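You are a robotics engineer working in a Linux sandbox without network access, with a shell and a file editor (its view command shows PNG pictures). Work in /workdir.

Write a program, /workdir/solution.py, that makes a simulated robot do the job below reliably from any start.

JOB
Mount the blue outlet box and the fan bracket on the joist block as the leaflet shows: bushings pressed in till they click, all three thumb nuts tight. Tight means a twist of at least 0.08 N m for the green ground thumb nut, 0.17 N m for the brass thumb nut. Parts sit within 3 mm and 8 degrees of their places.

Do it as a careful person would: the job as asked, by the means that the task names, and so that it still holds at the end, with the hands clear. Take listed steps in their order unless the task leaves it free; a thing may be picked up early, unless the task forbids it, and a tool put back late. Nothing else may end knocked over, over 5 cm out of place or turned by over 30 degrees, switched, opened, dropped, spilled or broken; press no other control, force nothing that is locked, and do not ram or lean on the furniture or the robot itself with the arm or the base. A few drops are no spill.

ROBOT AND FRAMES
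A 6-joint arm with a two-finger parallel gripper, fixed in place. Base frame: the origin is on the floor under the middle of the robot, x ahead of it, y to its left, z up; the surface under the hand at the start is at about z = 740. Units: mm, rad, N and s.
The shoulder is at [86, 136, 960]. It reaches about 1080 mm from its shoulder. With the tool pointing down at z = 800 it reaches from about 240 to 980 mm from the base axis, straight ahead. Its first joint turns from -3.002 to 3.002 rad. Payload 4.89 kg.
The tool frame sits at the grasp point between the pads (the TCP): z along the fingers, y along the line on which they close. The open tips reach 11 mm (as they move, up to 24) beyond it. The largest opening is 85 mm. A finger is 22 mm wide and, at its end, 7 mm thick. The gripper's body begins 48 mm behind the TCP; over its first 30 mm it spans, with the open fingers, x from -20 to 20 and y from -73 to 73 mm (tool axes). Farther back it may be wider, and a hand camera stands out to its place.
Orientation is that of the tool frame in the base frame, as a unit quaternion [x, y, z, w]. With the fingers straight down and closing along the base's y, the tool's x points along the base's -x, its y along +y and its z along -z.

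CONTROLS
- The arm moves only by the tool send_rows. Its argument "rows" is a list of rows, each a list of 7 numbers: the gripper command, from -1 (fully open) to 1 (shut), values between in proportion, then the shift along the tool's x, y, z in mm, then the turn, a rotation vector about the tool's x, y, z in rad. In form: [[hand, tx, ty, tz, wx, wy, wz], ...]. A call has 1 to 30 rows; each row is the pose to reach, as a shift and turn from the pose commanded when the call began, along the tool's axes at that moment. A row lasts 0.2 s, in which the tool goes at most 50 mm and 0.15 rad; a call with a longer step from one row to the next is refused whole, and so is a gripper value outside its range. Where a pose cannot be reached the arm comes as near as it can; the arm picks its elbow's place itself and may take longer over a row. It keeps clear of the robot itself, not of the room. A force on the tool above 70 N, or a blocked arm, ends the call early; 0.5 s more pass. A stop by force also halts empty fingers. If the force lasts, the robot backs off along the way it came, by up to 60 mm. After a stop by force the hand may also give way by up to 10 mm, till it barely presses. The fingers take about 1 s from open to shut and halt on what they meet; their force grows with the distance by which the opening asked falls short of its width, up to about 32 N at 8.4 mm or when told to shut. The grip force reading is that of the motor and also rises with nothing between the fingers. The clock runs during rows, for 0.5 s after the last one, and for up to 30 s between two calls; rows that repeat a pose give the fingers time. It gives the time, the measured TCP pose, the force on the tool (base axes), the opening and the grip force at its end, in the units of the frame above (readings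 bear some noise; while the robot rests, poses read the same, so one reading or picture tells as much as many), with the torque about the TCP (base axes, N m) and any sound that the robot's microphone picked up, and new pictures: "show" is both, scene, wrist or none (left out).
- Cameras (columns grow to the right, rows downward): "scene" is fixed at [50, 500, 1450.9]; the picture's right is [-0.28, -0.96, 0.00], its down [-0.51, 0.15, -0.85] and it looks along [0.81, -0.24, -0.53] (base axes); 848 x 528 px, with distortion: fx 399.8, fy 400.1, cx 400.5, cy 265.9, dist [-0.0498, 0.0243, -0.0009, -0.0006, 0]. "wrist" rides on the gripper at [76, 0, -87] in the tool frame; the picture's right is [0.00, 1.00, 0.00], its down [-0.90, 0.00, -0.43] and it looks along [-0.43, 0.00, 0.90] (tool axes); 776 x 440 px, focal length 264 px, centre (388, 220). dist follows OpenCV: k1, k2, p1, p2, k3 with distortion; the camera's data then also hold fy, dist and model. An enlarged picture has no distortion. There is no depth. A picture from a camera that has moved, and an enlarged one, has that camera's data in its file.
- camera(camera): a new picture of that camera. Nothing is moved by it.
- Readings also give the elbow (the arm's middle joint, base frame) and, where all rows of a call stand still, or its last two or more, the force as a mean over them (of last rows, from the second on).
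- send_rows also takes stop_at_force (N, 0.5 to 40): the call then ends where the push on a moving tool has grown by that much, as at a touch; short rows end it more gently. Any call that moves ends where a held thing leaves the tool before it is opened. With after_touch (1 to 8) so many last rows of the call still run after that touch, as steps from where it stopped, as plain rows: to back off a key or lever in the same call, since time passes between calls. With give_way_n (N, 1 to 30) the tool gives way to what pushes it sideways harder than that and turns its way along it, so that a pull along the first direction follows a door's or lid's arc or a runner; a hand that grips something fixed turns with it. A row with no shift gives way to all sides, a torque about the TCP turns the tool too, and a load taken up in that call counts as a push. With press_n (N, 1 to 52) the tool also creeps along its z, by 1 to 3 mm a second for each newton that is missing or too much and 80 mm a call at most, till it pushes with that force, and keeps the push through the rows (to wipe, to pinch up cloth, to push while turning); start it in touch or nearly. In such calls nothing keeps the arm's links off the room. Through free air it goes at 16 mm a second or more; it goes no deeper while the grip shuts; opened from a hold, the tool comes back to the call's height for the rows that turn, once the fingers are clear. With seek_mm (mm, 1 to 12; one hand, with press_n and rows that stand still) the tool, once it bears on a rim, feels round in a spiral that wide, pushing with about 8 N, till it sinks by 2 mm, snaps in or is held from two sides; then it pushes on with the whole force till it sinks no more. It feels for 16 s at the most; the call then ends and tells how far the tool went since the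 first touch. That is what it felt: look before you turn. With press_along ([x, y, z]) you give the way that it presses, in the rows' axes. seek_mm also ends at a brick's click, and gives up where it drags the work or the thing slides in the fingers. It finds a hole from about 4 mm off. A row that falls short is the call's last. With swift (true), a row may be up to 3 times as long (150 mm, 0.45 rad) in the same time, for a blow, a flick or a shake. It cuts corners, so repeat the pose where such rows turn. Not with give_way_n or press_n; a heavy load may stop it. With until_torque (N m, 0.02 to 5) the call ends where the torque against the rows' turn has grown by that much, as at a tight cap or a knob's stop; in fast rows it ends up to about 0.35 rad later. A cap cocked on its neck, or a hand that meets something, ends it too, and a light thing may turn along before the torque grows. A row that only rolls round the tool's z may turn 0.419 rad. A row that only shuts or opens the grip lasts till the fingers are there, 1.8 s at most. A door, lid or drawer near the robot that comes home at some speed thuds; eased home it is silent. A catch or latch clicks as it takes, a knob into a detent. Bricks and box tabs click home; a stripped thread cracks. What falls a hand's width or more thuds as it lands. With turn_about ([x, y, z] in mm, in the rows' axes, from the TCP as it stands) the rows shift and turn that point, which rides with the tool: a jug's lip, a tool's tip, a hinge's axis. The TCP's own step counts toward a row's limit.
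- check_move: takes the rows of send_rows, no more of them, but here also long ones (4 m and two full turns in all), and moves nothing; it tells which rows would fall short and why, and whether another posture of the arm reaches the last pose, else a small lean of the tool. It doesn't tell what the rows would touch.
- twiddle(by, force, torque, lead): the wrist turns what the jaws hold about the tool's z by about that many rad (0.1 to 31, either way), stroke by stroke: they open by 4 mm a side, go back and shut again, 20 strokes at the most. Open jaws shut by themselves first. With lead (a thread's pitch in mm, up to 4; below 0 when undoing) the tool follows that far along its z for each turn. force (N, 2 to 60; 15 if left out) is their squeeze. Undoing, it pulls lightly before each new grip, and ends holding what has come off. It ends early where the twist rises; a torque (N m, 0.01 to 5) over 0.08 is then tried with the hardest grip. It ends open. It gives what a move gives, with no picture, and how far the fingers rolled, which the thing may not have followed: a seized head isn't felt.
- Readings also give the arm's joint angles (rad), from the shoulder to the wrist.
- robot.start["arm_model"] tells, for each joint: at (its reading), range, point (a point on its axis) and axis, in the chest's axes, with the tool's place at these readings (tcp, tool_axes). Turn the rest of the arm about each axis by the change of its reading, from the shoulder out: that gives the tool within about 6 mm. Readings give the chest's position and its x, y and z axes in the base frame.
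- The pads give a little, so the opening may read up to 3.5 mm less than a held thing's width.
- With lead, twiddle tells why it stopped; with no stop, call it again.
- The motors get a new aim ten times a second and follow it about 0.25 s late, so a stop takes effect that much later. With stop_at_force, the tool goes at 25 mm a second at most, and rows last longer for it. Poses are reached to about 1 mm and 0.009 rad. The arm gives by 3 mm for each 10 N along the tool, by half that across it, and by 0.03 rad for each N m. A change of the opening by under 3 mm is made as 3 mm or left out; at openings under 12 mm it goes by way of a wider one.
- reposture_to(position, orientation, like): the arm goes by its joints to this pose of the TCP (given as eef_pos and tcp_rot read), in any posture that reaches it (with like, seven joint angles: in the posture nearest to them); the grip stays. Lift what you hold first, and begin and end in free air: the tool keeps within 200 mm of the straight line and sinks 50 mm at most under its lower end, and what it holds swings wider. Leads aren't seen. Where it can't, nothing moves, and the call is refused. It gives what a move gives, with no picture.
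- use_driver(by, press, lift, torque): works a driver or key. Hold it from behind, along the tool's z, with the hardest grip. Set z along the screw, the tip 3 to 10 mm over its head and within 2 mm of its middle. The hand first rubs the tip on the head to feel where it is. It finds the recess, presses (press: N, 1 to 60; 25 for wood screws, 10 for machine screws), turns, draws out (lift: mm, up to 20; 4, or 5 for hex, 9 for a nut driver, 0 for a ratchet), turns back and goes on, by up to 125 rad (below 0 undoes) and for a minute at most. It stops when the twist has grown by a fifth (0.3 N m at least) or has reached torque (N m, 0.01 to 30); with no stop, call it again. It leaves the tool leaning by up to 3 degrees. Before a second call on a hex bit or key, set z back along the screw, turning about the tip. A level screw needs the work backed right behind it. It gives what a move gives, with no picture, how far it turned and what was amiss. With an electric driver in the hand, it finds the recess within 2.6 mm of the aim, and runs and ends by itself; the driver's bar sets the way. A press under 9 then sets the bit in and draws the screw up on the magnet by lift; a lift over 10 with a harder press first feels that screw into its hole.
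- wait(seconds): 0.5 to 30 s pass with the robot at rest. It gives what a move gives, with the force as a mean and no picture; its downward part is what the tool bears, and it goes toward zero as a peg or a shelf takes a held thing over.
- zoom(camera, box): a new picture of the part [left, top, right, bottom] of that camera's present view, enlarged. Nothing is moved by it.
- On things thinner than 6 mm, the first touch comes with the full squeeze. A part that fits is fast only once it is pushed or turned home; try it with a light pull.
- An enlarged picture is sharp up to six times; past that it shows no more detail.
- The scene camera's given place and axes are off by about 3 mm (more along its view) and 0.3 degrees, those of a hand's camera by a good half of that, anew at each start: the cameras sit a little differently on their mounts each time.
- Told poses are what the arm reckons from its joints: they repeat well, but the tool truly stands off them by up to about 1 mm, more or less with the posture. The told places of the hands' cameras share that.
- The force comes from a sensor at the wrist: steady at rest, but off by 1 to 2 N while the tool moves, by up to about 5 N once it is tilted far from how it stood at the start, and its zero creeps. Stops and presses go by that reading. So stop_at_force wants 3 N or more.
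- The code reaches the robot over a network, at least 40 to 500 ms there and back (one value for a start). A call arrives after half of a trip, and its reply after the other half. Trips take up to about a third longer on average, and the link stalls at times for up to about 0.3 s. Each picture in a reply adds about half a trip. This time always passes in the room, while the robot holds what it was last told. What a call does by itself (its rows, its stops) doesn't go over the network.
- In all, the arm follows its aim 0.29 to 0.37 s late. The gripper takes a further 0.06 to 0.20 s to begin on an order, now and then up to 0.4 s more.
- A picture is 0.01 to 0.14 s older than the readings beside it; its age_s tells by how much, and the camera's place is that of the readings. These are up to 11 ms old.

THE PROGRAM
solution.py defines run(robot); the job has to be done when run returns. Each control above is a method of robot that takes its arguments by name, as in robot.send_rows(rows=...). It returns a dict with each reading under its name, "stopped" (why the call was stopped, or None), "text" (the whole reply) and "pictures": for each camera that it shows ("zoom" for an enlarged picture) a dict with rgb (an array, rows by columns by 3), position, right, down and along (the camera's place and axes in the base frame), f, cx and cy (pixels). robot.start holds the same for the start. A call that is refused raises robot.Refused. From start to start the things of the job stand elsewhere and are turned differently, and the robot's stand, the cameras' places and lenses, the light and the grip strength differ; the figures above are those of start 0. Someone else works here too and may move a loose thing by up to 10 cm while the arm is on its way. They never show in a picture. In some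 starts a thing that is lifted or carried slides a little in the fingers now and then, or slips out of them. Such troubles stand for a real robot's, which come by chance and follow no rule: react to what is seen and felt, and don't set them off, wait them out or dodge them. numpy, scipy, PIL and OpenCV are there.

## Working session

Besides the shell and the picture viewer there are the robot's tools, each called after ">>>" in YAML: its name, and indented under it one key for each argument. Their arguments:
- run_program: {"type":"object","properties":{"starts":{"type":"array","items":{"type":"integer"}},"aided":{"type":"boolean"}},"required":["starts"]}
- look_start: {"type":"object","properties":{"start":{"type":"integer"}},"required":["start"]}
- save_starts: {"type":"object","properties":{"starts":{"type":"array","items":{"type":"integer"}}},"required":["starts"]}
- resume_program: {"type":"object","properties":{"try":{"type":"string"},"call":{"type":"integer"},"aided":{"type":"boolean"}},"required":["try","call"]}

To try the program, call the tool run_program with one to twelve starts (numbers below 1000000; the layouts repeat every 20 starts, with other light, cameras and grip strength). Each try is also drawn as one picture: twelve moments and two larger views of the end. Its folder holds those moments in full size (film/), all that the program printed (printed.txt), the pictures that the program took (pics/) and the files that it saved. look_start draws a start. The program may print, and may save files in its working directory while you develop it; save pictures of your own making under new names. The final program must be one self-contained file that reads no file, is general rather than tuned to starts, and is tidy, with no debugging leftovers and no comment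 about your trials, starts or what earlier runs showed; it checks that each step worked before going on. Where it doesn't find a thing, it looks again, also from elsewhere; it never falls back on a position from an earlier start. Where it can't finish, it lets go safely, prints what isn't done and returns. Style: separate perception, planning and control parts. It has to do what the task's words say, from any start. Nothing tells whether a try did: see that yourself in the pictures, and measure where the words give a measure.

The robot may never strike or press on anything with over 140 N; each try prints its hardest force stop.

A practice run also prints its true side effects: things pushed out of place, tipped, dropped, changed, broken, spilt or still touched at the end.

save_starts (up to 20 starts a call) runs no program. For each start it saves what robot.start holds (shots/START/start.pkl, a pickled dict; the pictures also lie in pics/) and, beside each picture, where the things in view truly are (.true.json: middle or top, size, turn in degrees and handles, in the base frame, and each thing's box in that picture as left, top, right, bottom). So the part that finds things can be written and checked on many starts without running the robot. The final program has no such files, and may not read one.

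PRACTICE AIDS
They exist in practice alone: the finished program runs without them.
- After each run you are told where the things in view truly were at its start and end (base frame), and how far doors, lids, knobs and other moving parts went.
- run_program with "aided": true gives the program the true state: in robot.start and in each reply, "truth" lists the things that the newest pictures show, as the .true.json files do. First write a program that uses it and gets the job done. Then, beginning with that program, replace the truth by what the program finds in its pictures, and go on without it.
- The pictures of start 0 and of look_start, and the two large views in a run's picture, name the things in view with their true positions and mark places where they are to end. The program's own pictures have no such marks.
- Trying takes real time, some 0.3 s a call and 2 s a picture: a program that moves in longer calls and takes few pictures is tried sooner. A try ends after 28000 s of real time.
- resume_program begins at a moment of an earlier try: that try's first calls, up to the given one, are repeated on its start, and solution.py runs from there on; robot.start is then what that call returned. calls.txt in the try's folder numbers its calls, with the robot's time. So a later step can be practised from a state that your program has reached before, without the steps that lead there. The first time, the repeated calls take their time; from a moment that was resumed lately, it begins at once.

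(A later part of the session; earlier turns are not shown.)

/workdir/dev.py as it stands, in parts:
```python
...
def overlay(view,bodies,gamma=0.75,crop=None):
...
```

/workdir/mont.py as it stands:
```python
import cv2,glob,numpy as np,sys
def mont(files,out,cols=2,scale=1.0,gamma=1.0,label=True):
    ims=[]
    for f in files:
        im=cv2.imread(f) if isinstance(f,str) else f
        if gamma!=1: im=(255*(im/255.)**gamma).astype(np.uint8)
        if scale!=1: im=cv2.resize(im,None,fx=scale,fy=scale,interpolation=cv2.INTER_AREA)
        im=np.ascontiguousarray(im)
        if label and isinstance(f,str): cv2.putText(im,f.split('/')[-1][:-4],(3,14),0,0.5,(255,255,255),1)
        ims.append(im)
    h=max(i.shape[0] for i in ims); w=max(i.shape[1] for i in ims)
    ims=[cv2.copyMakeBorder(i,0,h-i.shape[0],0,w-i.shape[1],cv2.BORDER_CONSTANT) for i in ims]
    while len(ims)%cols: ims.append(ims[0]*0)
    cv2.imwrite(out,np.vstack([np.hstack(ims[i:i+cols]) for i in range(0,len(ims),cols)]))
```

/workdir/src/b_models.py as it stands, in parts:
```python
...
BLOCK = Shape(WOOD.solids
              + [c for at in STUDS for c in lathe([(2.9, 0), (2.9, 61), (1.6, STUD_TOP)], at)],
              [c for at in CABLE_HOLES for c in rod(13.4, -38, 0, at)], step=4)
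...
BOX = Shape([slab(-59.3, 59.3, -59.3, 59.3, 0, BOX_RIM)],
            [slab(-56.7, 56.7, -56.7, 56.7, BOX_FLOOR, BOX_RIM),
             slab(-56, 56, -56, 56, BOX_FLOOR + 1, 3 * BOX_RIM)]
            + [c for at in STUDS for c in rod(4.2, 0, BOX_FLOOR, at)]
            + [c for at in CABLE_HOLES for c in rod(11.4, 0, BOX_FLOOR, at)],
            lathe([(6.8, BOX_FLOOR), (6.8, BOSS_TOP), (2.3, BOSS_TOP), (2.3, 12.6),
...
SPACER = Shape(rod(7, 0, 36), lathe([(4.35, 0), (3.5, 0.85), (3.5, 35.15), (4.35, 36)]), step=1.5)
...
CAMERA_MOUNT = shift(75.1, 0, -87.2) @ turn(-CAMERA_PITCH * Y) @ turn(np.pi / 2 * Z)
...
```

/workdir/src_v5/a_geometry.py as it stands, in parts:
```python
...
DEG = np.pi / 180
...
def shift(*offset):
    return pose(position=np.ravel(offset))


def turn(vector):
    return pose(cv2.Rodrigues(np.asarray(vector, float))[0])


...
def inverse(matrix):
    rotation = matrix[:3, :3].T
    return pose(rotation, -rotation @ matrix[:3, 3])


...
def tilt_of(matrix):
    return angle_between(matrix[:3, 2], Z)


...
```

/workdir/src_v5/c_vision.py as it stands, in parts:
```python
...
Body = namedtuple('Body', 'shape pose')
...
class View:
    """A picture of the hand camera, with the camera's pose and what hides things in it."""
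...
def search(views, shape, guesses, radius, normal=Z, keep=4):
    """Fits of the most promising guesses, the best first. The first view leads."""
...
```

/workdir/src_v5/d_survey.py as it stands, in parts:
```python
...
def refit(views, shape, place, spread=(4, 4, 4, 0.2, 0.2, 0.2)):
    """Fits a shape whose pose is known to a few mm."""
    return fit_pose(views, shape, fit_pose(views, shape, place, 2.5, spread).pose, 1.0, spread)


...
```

View /tmp/m.png

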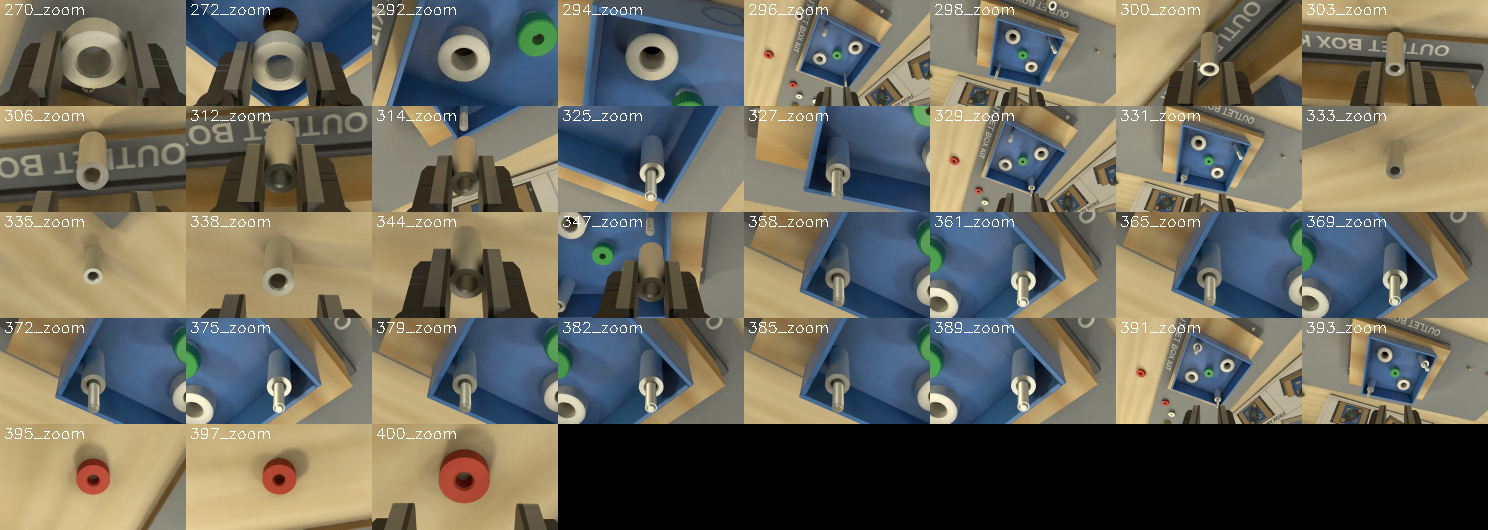

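```bash
cd /workdir && cat dev.py | head -40; grep -n "class View" -A42 src/c_vision.py; grep -n "^def fit_pose" -A48 src/c_vision.py; cat runs/059_start267/pics/358_zoom.json
```

```text
import glob,pickle,json,sys,time
_src=''.join(open(f).read() for f in sorted(glob.glob('/workdir/src/[a-y]_*.py')))
open('/tmp/_all.py','w').write(_src)
exec(compile(_src,'/tmp/_all.py','exec'))
from mont import mont
np.set_printoptions(precision=2,suppress=True,linewidth=200)
def overlay(view,bodies,gamma=0.75,crop=None):
    im=(255*(view.rgb[:,:,::-1]/255.)**gamma).astype('u1').copy()
    for shape,place in bodies:
        p,t=visible_edges(view,shape,place)
        if not len(p): continue
        px,n=draw_edges(view,place,p,t); o,w=find_edges(view,px,n,3)
        for q,ww,oo in zip(px,w,o): cv2.circle(im,tuple(int(x) for x in np.round(q*16)),20,(0,255,255) if ww>0.2 and abs(oo)<1.5 else (255,0,255),-1,cv2.LINE_AA,4)
    if crop:
        c=view.project(carry(bodies[0][1],bodies[0][0].middle)); x=int(np.clip(c[0]-crop/2,0,im.shape[1]-crop)); im=im[:,x:x+crop]
    return im
def curve_report(views,shape,place,reach=5):
    """per-curve offsets"""
    for piece in shape.solids+shape.cuts+shape.inserts:
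        for k,(pts,tan) in enumerate(piece.curves(shape.step/2)):
            if not len(pts): continue
            ok0=np.abs(shape.distance(pts))<0.31
            A=[];b=[]
            if isinstance(piece,Cone): d1=np.cross(tan,Z); d2=np.tile(Z,(len(pts),1))
            elif abs(tan[0,2])>0.9: d1=np.tile(X,(len(pts),1)); d2=np.tile(Y,(len(pts),1))
            else: d1=np.cross(tan,Z); d2=np.tile(Z,(len(pts),1))
            for v in views:
                s=ok0&~shape.hides(pts,carry(inverse(place),v.eye))&v.holds(v.project(carry(place,pts)),4)
                if not s.any(): continue
                o,w,own,_=edge_equations(v,place,pts[s],tan[s],reach)
                cols=[(own[:,:3]*d1[s]).sum(1),(own[:,:3]*d2[s]).sum(1)]
                if isinstance(piece,Cone): cols+=[own[:,0],own[:,1]] if (piece.x or piece.y) else []
                A.append(np.array(cols).T*np.sqrt(w)[:,None]); b.append(o*np.sqrt(w))
            if not A: continue
            A=np.vstack(A);b=np.concatenate(b); n=(np.abs(A).sum(1)>0).sum()
            if n<6: continue
            x=np.linalg.solve(A.T@A+np.eye(A.shape[1]),A.T@b)
            desc=f"circle@{piece.x},{piece.y} r={(piece.r0,piece.r1)[k]} z={(piece.z0,piece.z1)[k]}" if isinstance(piece,Cone) else f"line {pts.mean(0)} n{d1[0]}"
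            print('  ',desc,'->',x,f'n={n}/{len(b)}')
def fit_dims(views,build,dims,place,lens=False,reaches=(12,10,8,6,4,4,3,3,3),corr=np.eye(4),level=False,fixed=()):
11:class View:
12-    """A picture of the hand camera, with the camera's pose and what hides things in it."""
13-
14-    def __init__(self, picture, tcp, mount, opening):
15-        axes = np.array([picture[name] for name in ('right', 'down', 'along')], float).T
16-        self.tool = pose(Rotation.from_matrix(axes).as_matrix() @ CAMERA_MOUNT[:3, :3].T, tcp)
17-        self.pose = self.tool @ mount
18-        self.hand = Body(fingers(round(opening)), self.tool)
19-        self.rgb = np.asarray(picture['rgb'], np.float32)
20-        self.f, self.centre = picture['f'], np.array([picture['cx'], picture['cy']]) - 0.5
21-        self.size = np.array(self.rgb.shape[1::-1])
22-        self.screens = []
23-        self.slopes = {}
24-
25-    @property
26-    def eye(self):
27-        return self.pose[:3, 3]
28-
29-    def project(self, points):
30-        local = carry(inverse(self.pose), points)
31-        return self.centre + self.f * local[..., :2] / np.maximum(local[..., 2:], 1e-3)
32-
33-    def ray(self, pixels):
34-        flat = (np.asarray(pixels, float) - self.centre) / self.f
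35-        return unit(np.concatenate([flat, np.ones_like(flat[..., :1])], -1)) @ self.pose[:3, :3].T
36-
37-    def on_plane(self, pixels, z):
38-        rays = self.ray(pixels)
39-        return self.eye + rays * (z - self.eye[2]) / rays[..., 2:]
40-
41-    def holds(self, pixels, margin=0):
42-        return ((pixels >= margin) & (pixels <= self.size - 1 - margin)).all(-1)
43-
44-    def scale_at(self, point):
45-        """Pixels per mm at a point."""
46-        return self.f / carry(inverse(self.pose), point)[2]
47-
48-    def gradient(self, blur):
49-        """The colour gradient along columns and rows, in units of the picture's grain."""
50-        if blur not in self.slopes:
51-            smooth = cv2.GaussianBlur(self.rgb, (0, 0), blur)
52-            gx, gy = (cv2.Sobel(smooth, cv2.CV_32F, *order) for order in ((1, 0), (0, 1)))
53-            grain = np.percentile(np.sqrt((gx * gx + gy * gy).sum(2))[::3, ::3], 40) + 1.0
145:def fit_pose(views, shape, place, reach=2.0, spread=(4, 4, 4, 0.2, 0.2, 0.2)):
146-    """Draws a shape onto the edges in the views, from a guess that is within reach (mm).
147-
148-    spread tells how far each coordinate may leave the guess, in the shape's frame.
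149-    support is the share of the visible edges that the pictures confirm; merit weighs the
150-    confirmed edges against the missing ones, to compare two fits of one shape.
151-    """
152-    guess, prior = place, np.diag(1 / np.square(spread))
153-    scales = [view.scale_at(carry(place, shape.middle)) for view in views]
154-    for step, share in enumerate((1, 1, 0.7, 0.5, 0.35, 0.25, 0.15, 0.1, 0, 0)):
155-        if step in (0, 3, 7):
156-            edges = [visible_edges(view, shape, place) for view in views]
157-        matrix, vector = prior.copy(), -prior @ untwist(inverse(guess) @ place)
158-        confirmed = 0.0
159-        for view, scale, (points, tangents) in zip(views, scales, edges):
160-            if len(points):
161-                pixels = max(2.5, 0.25 * scale, share * reach * scale)
162-                offsets, weights, slopes, _ = edge_equations(view, place, points, tangents, pixels)
163-                matrix += slopes.T * weights @ slopes / pixels ** 2
164-                vector += slopes.T * weights @ offsets / pixels ** 2
165-                confirmed += np.minimum(2 * weights, 1).sum()
166-        place = place @ twist(np.linalg.solve(matrix, vector))
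167-    count = sum(len(points) for points, _ in edges)
168-    return Fit(place, confirmed / max(count, 30), confirmed - 0.45 * count)
169-
170-
171-def slide(view, shape, guess, radius, normal=Z):
172-    """Slides a guess across the picture, within a plane, to where its edges match best."""
173-    middle = carry(guess, shape.middle)
174-    scale = view.scale_at(middle)
175-    shrink = min(1.0, 1 / round(max(1, 2 * scale * shape.radius ** 0.6 / 7)) * 2)
176-    points, tangents = shape.edges_from(carry(inverse(guess), view.eye))
177-    pixels, normals = draw_edges(view, guess, points, tangents)
178-    doubled = np.c_[normals[:, 0] ** 2 - normals[:, 1] ** 2, 2 * normals[:, 0] * normals[:, 1]]
179-    span = int(np.ceil(radius * scale * shrink))
180-    field = np.pad(view.directions(shrink), ((2 * span + 1,) * 2, (2 * span + 1,) * 2, (0, 0)))
181-    corners = np.round((pixels + 0.5) * shrink - 0.5).astype(int) + span + 1
182-    corners = np.clip(corners, 0, np.array(field.shape[1::-1]) - 2 * span - 1)
183-    windows = np.lib.stride_tricks.sliding_window_view(field, (2 * span + 1,) * 2, (0, 1))
184-    scores = np.tensordot(doubled, windows[corners[:, 1], corners[:, 0]], 2)
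185-    row, column = np.unravel_index(np.argmax(scores), scores.shape)
186-    ray = view.ray(view.project(middle) + (np.array([column, row]) - span) / shrink)
187-    moved = view.eye + ray * ((middle - view.eye) @ normal) / (ray @ normal)
188-    return scores[row, column] - 0.12 * len(points), shift(moved - middle) @ guess
189-
190-
191-def nudge(view, shape, place, radius):
192-    """A lying part's pose, shifted over the ground to where most of its edges show sharply."""
193-    points, tangents = visible_edges(view, shape, place)
{"position": [580.6, -156.8, 974.1], "right": [0.4818, -0.8763, 0.004], "down": [-0.6787, -0.3703, 0.6342], "along": [-0.5543, -0.3084, -0.7731], "f": 1168.6, "cx": 390.2, "cy": 463.9, "age_s": 0.098}
```

```bash
cd /workdir && cat > t37.py <<'E'
from dev import *
from PIL import Image
def load(run,n):
    j=json.load(open(f'runs/{run}/pics/{n:03d}_zoom.json')); j['rgb']=np.array(Image.open(f'runs/{run}/pics/{n:03d}_zoom.png').convert('RGB'))
    axes=np.array([j[k] for k in('right','down','along')]).T
    R=Rotation.from_matrix(axes).as_matrix()@CAMERA_MOUNT[:3,:3].T
    return View(j,np.array(j['position'])-R@CAMERA_MOUNT[:3,3],CAMERA_MOUNT,20)
run='059_start267'
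block=shift(548.7,-240,795)@turn(-np.pi/2*Z)
vs=[load(run,n) for n in (358,361)]
ims=[]
for pair in ((358,361),(365,369),(372,375),(379,382),(385,389)):
    vs=[load(run,n) for n in pair]
    if pair[0]==358:
        box=search(vs[:1],BOX,[block@turn(1*DEG*Z)],8)[0].pose; box=refit(vs,BOX,refit(vs,BOX,box).pose).pose
        block=refit(vs,BLOCK,shift((box-block)[:3,3])@block,(4,4,4,1e-3,1e-3,0.02)).pose; print(box[:3,3],block[:3,3])
    seat=block@shift(-42,42,3)
    for v in vs: v.screens=[Body(BLOCK,block),Body(BOX,box)]
    for lift in (0,3,6,9):
        f=refit(vs,SPACER,shift(lift*Z)@seat); m=inverse(seat)@f.pose
        print(pair,lift,m[:3,3],f'tilt {tilt_of(m)/DEG:.1f} sup {f.support:.2f} merit {f.merit:.1f}')
        if pair[0]==358 and lift in(0,3): ims+=[overlay(v,[(SPACER,f.pose)],crop=360) for v in vs]
mont(ims,'/tmp/m.png',4,0.9)
E
python3 t37.py
```

```text
[ 549.09 -240.01  793.64] [ 548.43 -241.15  794.69]
(358, 361) 0 [ 0.75 -0.03 -0.26] tilt 0.3 sup 0.11 merit -4.4
(358, 361) 3 [-0.8  -0.4   2.93] tilt 0.1 sup 0.09 merit -2.8
(358, 361) 6 [ 0.98 -0.75  5.1 ] tilt 0.5 sup 0.13 merit -1.4
(358, 361) 9 [0.12 0.17 9.1 ] tilt 0.2 sup 0.00 merit 0.0
(365, 369) 0 [-0.94  1.06  1.17] tilt 1.2 sup 0.08 merit -3.5
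(365, 369) 3 [-0.05  0.13  3.12] tilt 0.2 sup 0.11 merit -2.6
(365, 369) 6 [0.26 0.23 6.09] tilt 0.3 sup 0.07 merit -1.8
(365, 369) 9 [0.68 0.04 8.81] tilt 0.5 sup 0.08 merit -0.4
(372, 375) 0 [ 0.79 -0.56 -0.54] tilt 3.3 sup 0.12 merit -5.1
(372, 375) 3 [-0.29  0.08  3.11] tilt 1.0 sup 0.12 merit -2.3
(372, 375) 6 [ 0.26 -1.32  4.93] tilt 1.4 sup 0.09 merit -3.2
(372, 375) 9 [1.25 0.38 8.9 ] tilt 0.8 sup 0.08 merit -0.3
(379, 382) 0 [ 0.82 -0.21 -0.4 ] tilt 0.3 sup 0.14 merit -4.0
(379, 382) 3 [-0.44 -0.09  3.08] tilt 0.2 sup 0.07 merit -3.9
(379, 382) 6 [ 1.45 -0.19  5.38] tilt 1.9 sup 0.16 merit -0.5
(379, 382) 9 [-0.05  0.06  9.06] tilt 0.1 sup 0.03 merit -0.0
(385, 389) 0 [ 0.5  -0.69 -0.64] tilt 1.0 sup 0.11 merit -4.7
(385, 389) 3 [-0.46  0.08  3.22] tilt 0.4 sup 0.07 merit -3.9
(385, 389) 6 [ 0.82 -0.85  5.17] tilt 1.7 sup 0.15 merit -0.8
(385, 389) 9 [-0.24  0.22  9.26] tilt 0.3 sup 0.05 merit 0.7
```

View /tmp/m.png

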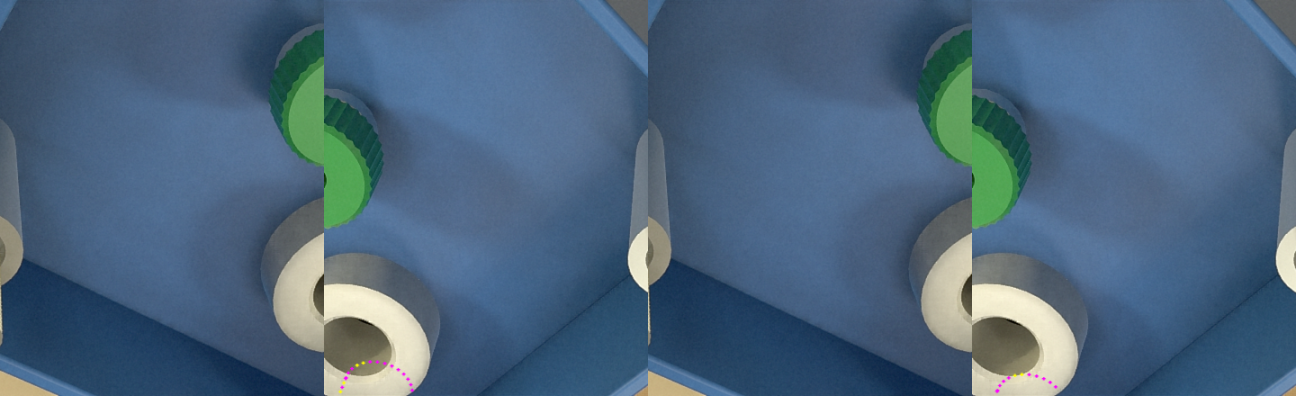

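```bash
cd /workdir && sed -i 's/@turn(-np.pi\/2\*Z)//' t37.py && python3 t37.py
```

```text
[ 542.94 -247.    795.07] [ 543.3  -247.1   794.61]
(358, 361) 0 [-1.7   2.28 -0.58] tilt 5.5 sup 0.12 merit -73.2
(358, 361) 3 [-0.8   2.34  3.24] tilt 5.4 sup 0.14 merit -67.6
(358, 361) 6 [1.38 3.22 7.24] tilt 6.5 sup 0.19 merit -58.2
(358, 361) 9 [0.67 2.69 9.48] tilt 4.5 sup 0.17 merit -61.2
(365, 369) 0 [-1.94  1.7  -1.56] tilt 5.0 sup 0.12 merit -73.6
(365, 369) 3 [1.6  3.13 5.1 ] tilt 5.3 sup 0.16 merit -64.7
(365, 369) 6 [1.32 2.9  6.11] tilt 5.0 sup 0.16 merit -64.9
(365, 369) 9 [ 0.14 -0.72  9.62] tilt 1.7 sup 0.22 merit -51.1
(372, 375) 0 [-2.32  1.47 -0.9 ] tilt 5.5 sup 0.11 merit -75.7
(372, 375) 3 [1.54 2.95 6.04] tilt 5.3 sup 0.16 merit -64.9
(372, 375) 6 [1.41 2.68 6.63] tilt 5.0 sup 0.14 merit -67.2
(372, 375) 9 [0.75 2.32 8.88] tilt 3.4 sup 0.18 merit -58.5
(379, 382) 0 [-2.24  1.49 -1.23] tilt 5.4 sup 0.12 merit -73.0
(379, 382) 3 [-1.51  1.94  2.19] tilt 5.1 sup 0.13 merit -71.1
(379, 382) 6 [1.66 2.93 6.32] tilt 5.2 sup 0.15 merit -66.1
(379, 382) 9 [0.71 2.11 9.41] tilt 3.3 sup 0.17 merit -61.6
(385, 389) 0 [-2.46  1.58 -1.19] tilt 5.5 sup 0.13 merit -71.4
(385, 389) 3 [-1.11  2.35  1.93] tilt 5.0 sup 0.13 merit -70.9
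(385, 389) 6 [1.62 1.38 5.45] tilt 3.1 sup 0.17 merit -63.0
(385, 389) 9 [ 0.21 -0.3   9.46] tilt 1.9 sup 0.17 merit -60.7
```

View /tmp/m.png

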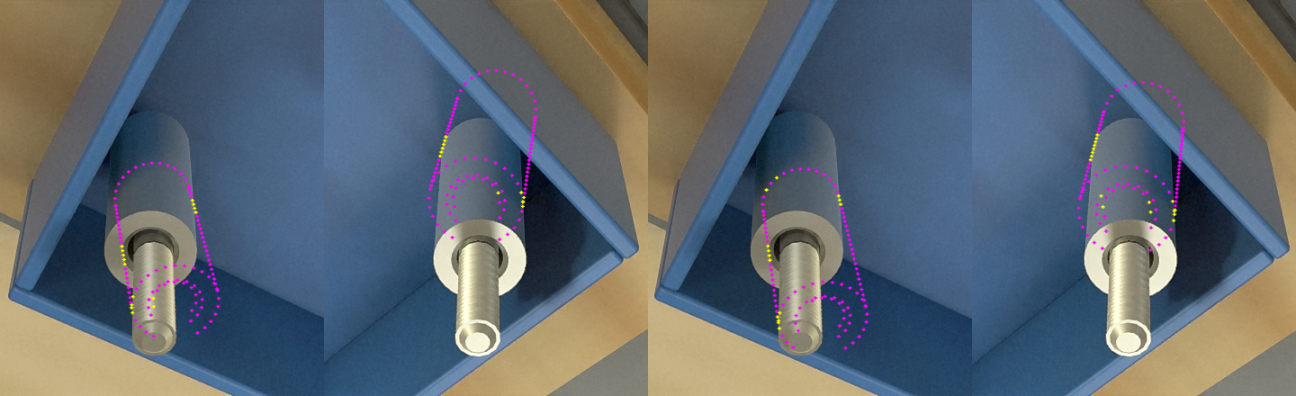

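```bash
cd /workdir && python3 - <<'E'
s=open('t37.py').read()
a=s.index("        box=search"); b=s.index("    seat=")
s=s[:a]+"        box=refit(vs,BOX,shift(549,-240.5,795)@turn(1*DEG*Z)).pose; block=refit(vs,BLOCK,block,(2,2,2,1e-3,1e-3,0.02)).pose; print(box[:3,3],block[:3,3])\n"+s[b:]
open('t37.py','w').write(s)
E
python3 t37.py
```

```text
[ 549.1  -240.01  793.64] [ 548.86 -240.81  795.21]
(358, 361) 0 [0.76 0.97 0.89] tilt 1.6 sup 0.60 merit 32.9
(358, 361) 3 [0.58 0.82 0.89] tilt 1.2 sup 0.59 merit 30.9
(358, 361) 6 [0.19 0.43 3.34] tilt 1.5 sup 0.45 merit 0.1
(358, 361) 9 [0.26 0.52 8.56] tilt 2.2 sup 0.37 merit -18.6
(365, 369) 0 [0.44 0.77 1.07] tilt 1.3 sup 0.54 merit 19.5
(365, 369) 3 [0.41 0.73 1.08] tilt 1.2 sup 0.54 merit 20.6
(365, 369) 6 [0.98 1.39 1.04] tilt 2.5 sup 0.54 merit 19.3
(365, 369) 9 [0.67 0.93 8.41] tilt 1.0 sup 0.34 merit -23.5
(372, 375) 0 [0.69 0.88 0.97] tilt 1.7 sup 0.54 merit 19.8
(372, 375) 3 [0.67 0.85 0.96] tilt 1.6 sup 0.54 merit 20.0
(372, 375) 6 [0.74 0.84 3.41] tilt 0.4 sup 0.41 merit -9.7
(372, 375) 9 [0.82 0.86 8.27] tilt 0.9 sup 0.35 merit -22.0
(379, 382) 0 [1.25 1.45 1.23] tilt 2.8 sup 0.52 merit 16.4
(379, 382) 3 [0.9  1.07 1.28] tilt 2.1 sup 0.53 merit 17.8
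(379, 382) 6 [1.26 1.47 1.28] tilt 2.9 sup 0.53 merit 18.0
(379, 382) 9 [1.32 1.28 8.43] tilt 0.3 sup 0.35 merit -21.0
(385, 389) 0 [0.21 0.49 1.13] tilt 0.4 sup 0.60 merit 33.5
(385, 389) 3 [0.2  0.49 1.13] tilt 0.4 sup 0.60 merit 33.6
(385, 389) 6 [0.26 0.55 1.13] tilt 0.5 sup 0.59 merit 30.8
(385, 389) 9 [0.71 0.97 6.81] tilt 0.3 sup 0.36 merit -20.7
```

View /tmp/m.png

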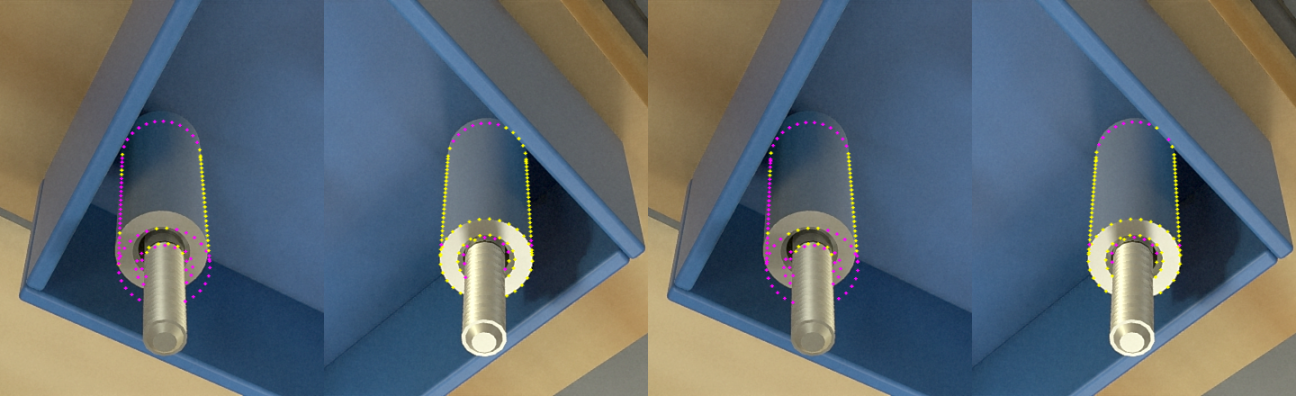

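>>> run_program:
  starts: [272,278,279,283]
  aided: false

```text
start 272: the program ran to its end; ended at 1715 s after 556 calls; force stops 0; side effects: none; picture: runs/060_start272/film.png
truly, at the start (base frame, mm): blue outlet box middle [618.0, -78.0, 768.0], turned -90.0 degrees; steel spacer middle [610.0, 116.0, 758.0], turned 101.0 degrees; rubber isolator middle [513.0, -626.0, 753.0], turned -166.0 degrees; wide washer middle [578.0, -520.0, 759.0], turned -90.0 degrees; steel spacer middle [661.0, -332.0, 767.0], turned 81.0 degrees; rubber isolator middle [350.0, -604.0, 744.0], turned -113.0 degrees; wide washer middle [518.0, -520.0, 759.0], turned -90.0 degrees; ball seat bracket middle [626.0, -659.0, 772.0], turned 6.0 degrees; green ground thumb nut middle [558.0, 50.0, 756.0], turned 25.0 degrees; cable bushing middle [470.0, 60.0, 758.0], turned 80.0 degrees; brass thumb nut middle [578.0, -585.0, 756.0], turned 90.0 degrees; cable bushing middle [479.0, -97.0, 758.0], turned -178.0 degrees; brass thumb nut middle [518.0, -585.0, 756.0], turned 90.0 degrees; joist block middle [548.0, -290.0, 803.0], turned -90.0 degrees; grey kit board middle [573.0, -290.0, 751.0], turned -90.0 degrees; outlet box leaflet middle [851.0, -318.0, 873.0], turned -91.0 degrees
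truly, at the end (base frame, mm): blue outlet box middle [548.0, -289.0, 814.0], turned -89.0 degrees; steel spacer middle [590.0, -332.0, 816.0], turned 73.0 degrees; wide washer middle [591.0, -332.0, 847.0], turned -49.0 degrees; steel spacer middle [506.0, -248.0, 816.0], turned 113.0 degrees; wide washer middle [505.0, -248.0, 847.0], turned -55.0 degrees; ball seat bracket middle [548.0, -291.0, 868.0], turned -45.0 degrees; green ground thumb nut middle [548.0, -289.0, 810.0], turned 3.0 degrees; cable bushing middle [576.0, -261.0, 801.0], turned 124.0 degrees; brass thumb nut middle [590.0, -332.0, 855.0], turned 92.0 degrees; cable bushing middle [520.0, -318.0, 801.0], turned -119.0 degrees; brass thumb nut middle [506.0, -248.0, 855.0], turned 90.0 degrees; joist block middle [548.0, -290.0, 803.0], turned -90.0 degrees; grey kit board middle [573.0, -290.0, 751.0], turned -90.0 degrees; outlet box leaflet middle [851.0, -318.0, 873.0], turned -91.0 degrees
All parts are mounted; the bushings have clicked and the nuts are tight.

start 278: the program ran to its end; ended at 1957 s after 592 calls; force stops 0; side effects: none; picture: runs/060_start278/film.png
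truly, at the start (base frame, mm): blue outlet box middle [686.0, -29.0, 768.0], turned 99.0 degrees; steel spacer middle [581.0, -7.0, 767.0], turned 5.0 degrees; rubber isolator middle [582.0, -471.0, 753.0], turned 149.0 degrees; wide washer middle [628.0, -520.0, 759.0], turned -90.0 degrees; steel spacer middle [798.0, 50.0, 758.0], turned -102.0 degrees; rubber isolator middle [525.0, -662.0, 750.0], turned -177.0 degrees; wide washer middle [568.0, -520.0, 759.0], turned -90.0 degrees; ball seat bracket middle [701.0, -525.0, 774.0], turned -90.0 degrees; green ground thumb nut middle [812.0, -26.0, 748.0], turned -118.0 degrees; cable bushing middle [664.0, 102.0, 749.0], turned -85.0 degrees; brass thumb nut middle [628.0, -585.0, 756.0], turned 90.0 degrees; cable bushing middle [518.0, -51.0, 758.0], turned -85.0 degrees; brass thumb nut middle [568.0, -585.0, 756.0], turned 90.0 degrees; joist block middle [598.0, -290.0, 803.0], turned -90.0 degrees; grey kit board middle [623.0, -290.0, 751.0], turned -90.0 degrees
truly, at the end (base frame, mm): blue outlet box middle [598.0, -290.0, 814.0], turned 91.0 degrees; steel spacer middle [556.0, -249.0, 816.0], turned -1.0 degrees; wide washer middle [640.0, -333.0, 847.0], turned -55.0 degrees; wide washer middle [555.0, -248.0, 847.0], turned -69.0 degrees; ball seat bracket middle [598.0, -290.0, 868.0], turned -45.0 degrees; green ground thumb nut middle [598.0, -290.0, 810.0], turned -134.0 degrees; cable bushing middle [625.0, -262.0, 801.0], turned 135.0 degrees; brass thumb nut middle [640.0, -332.0, 855.0], turned 100.0 degrees; cable bushing middle [570.0, -319.0, 801.0], turned -36.0 degrees; brass thumb nut middle [556.0, -248.0, 855.0], turned 94.0 degrees; joist block middle [598.0, -290.0,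 803.0], turned -90.0 degrees; grey kit board middle [623.0, -290.0, 751.0], turned -90.0 degrees; outlet box leaflet middle [902.0, -286.0, 873.0], turned -92.0 degrees
Trying again: the move was cut short: stopped in row 7: the held thing left the tool; the commanded pose is now the measured one.
All parts are mounted; the bushings have clicked and the nuts are tight.

start 279: the program ran to its end; ended at 1751 s after 557 calls; force stops 0; side effects: none; picture: runs/060_start279/film.png
truly, at the start (base frame, mm): blue outlet box middle [748.0, 63.0, 768.0], turned 61.0 degrees; steel spacer middle [435.0, -39.0, 758.0], turned -171.0 degrees; rubber isolator middle [756.0, -485.0, 744.0], turned 78.0 degrees; steel spacer middle [570.0, 150.0, 758.0], turned -154.0 degrees; rubber isolator middle [456.0, -441.0, 744.0], turned -30.0 degrees; wide washer middle [568.0, -520.0, 759.0], turned -90.0 degrees; ball seat bracket middle [730.0, -606.0, 774.0], turned 107.0 degrees; green ground thumb nut middle [554.0, -129.0, 756.0], turned -165.0 degrees; cable bushing middle [573.0, -84.0, 758.0], turned 19.0 degrees; brass thumb nut middle [628.0, -585.0, 756.0], turned 90.0 degrees; cable bushing middle [594.0, -32.0, 758.0], turned -4.0 degrees; brass thumb nut middle [568.0, -585.0, 756.0], turned 90.0 degrees; teal t-shirt middle [480.0, 380.0, 762.0], its own corners (two of the hem, then the upper outer ends) [[429.0, 357.0, 743.0], [484.0, 386.0, 742.0], [512.0, 318.0, 741.0], [436.0, 495.0, 741.0]], the middle of its top edge [525.0, 415.0, 742.0], 22% lying open; joist block middle [598.0, -290.0, 803.0], turned -90.0 degrees; grey kit board middle [623.0, -290.0, 751.0], turned -90.0 degrees
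truly, at the end (base frame, mm): blue outlet box middle [598.0, -289.0, 814.0], turned 92.0 degrees; rubber isolator middle [555.0, -247.0, 838.0], turned 80.0 degrees; wide washer middle [641.0, -331.0, 847.0], turned -49.0 degrees; steel spacer middle [556.0, -247.0, 816.0], turned 168.0 degrees; wide washer middle [556.0, -248.0, 847.0], turned -47.0 degrees; ball seat bracket middle [598.0, -289.0, 868.0], turned -45.0 degrees; green ground thumb nut middle [598.0, -289.0, 810.0], turned 116.0 degrees; cable bushing middle [625.0, -260.0, 801.0], turned -165.0 degrees; brass thumb nut middle [640.0, -331.0, 855.0], turned 85.0 degrees; cable bushing middle [571.0, -318.0, 801.0], turned 45.0 degrees; brass thumb nut middle [556.0, -247.0, 855.0], turned 86.0 degrees; joist block middle [598.0, -289.0, 803.0], turned -90.0 degrees; grey kit board middle [623.0, -290.0, 751.0], turned -90.0 degrees; outlet box leaflet middle [886.0, -264.0, 873.0], turned -90.0 degrees
All parts are mounted; the bushings have clicked and the nuts are tight.

start 283: the program ran to its end; ended at 1811 s after 563 calls; force stops 0; side effects: none; picture: runs/060_start283/film.png
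truly, at the start (base frame, mm): blue outlet box middle [618.0, 22.0, 768.0], turned -90.0 degrees; steel spacer middle [464.0, -51.0, 767.0], turned 177.0 degrees; rubber isolator middle [534.0, -375.0, 753.0], turned -43.0 degrees; wide washer middle [578.0, -420.0, 759.0], turned -90.0 degrees; steel spacer middle [544.0, 221.0, 758.0], turned -51.0 degrees; rubber isolator middle [391.0, -362.0, 744.0], turned -149.0 degrees; wide washer middle [518.0, -420.0, 759.0], turned -90.0 degrees; ball seat bracket middle [681.0, -503.0, 774.0], turned -60.0 degrees; green ground thumb nut middle [528.0, 11.0, 756.0], turned -79.0 degrees; cable bushing middle [494.0, 199.0, 749.0], turned -100.0 degrees; brass thumb nut middle [578.0, -485.0, 756.0], turned 90.0 degrees; cable bushing middle [755.0, 228.0, 749.0], turned -64.0 degrees; brass thumb nut middle [518.0, -485.0, 756.0], turned 90.0 degrees; joist block middle [548.0, -190.0, 803.0], turned -90.0 degrees; grey kit board middle [573.0, -190.0, 751.0], turned -90.0 degrees; outlet box leaflet middle [865.0, -219.0, 873.0], turned -90.0 degrees
truly, at the end (base frame, mm): blue outlet box middle [548.0, -189.0, 814.0], turned -89.0 degrees; rubber isolator middle [505.0, -148.0, 838.0], turned -4.0 degrees; wide washer middle [589.0, -232.0, 847.0], turned -81.0 degrees; steel spacer middle [506.0, -148.0, 816.0], turned -65.0 degrees; wide washer middle [506.0, -148.0, 847.0], turned -58.0 degrees; ball seat bracket middle [548.0, -190.0, 868.0], turned -45.0 degrees; green ground thumb nut middle [548.0, -189.0, 810.0], turned -120.0 degrees; cable bushing middle [520.0, -218.0, 801.0], turned -78.0 degrees; brass thumb nut middle [590.0, -232.0, 855.0], turned 89.0 degrees; cable bushing middle [575.0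, -161.0, 801.0], turned -34.0 degrees; brass thumb nut middle [506.0, -148.0, 855.0], turned 103.0 degrees; joist block middle [548.0, -190.0, 803.0], turned -90.0 degrees; grey kit board middle [573.0, -190.0, 751.0], turned -90.0 degrees; outlet box leaflet middle [865.0, -219.0, 873.0], turned -90.0 degrees
All parts are mounted; the bushings have clicked and the nuts are tight.
```

```bash
cd /workdir; ls runs/060_start272/film | tail -4; python3 - <<'E'
import glob,cv2
from mont import mont
ims=[]
for d in sorted(glob.glob('runs/05[89]_*')+glob.glob('runs/060_*')):
    im=cv2.imread(d+'/film.png')[618:980,640:1280].copy()
    cv2.putText(im,d[-3:],(5,24),0,0.9,(255,255,255),2); ims.append(im)
mont(ims,'/tmp/m.png',3,0.8,0.8)
for r,out in (('059_start264','/tmp/a.png'),('060_start278','/tmp/b.png')):
    fs=[f for f in sorted(glob.glob(f'runs/{r}/pics/*.png')) if int(f.split('/')[-1][:3])>=95]
    mont(fs[:168],out,14,0.15,0.8); print(r,len(fs))
E
```

```text
08_925s.png
09_1270s.png
10_1460s.png
11_1715s.png
059_start264 152
060_start278 148
```

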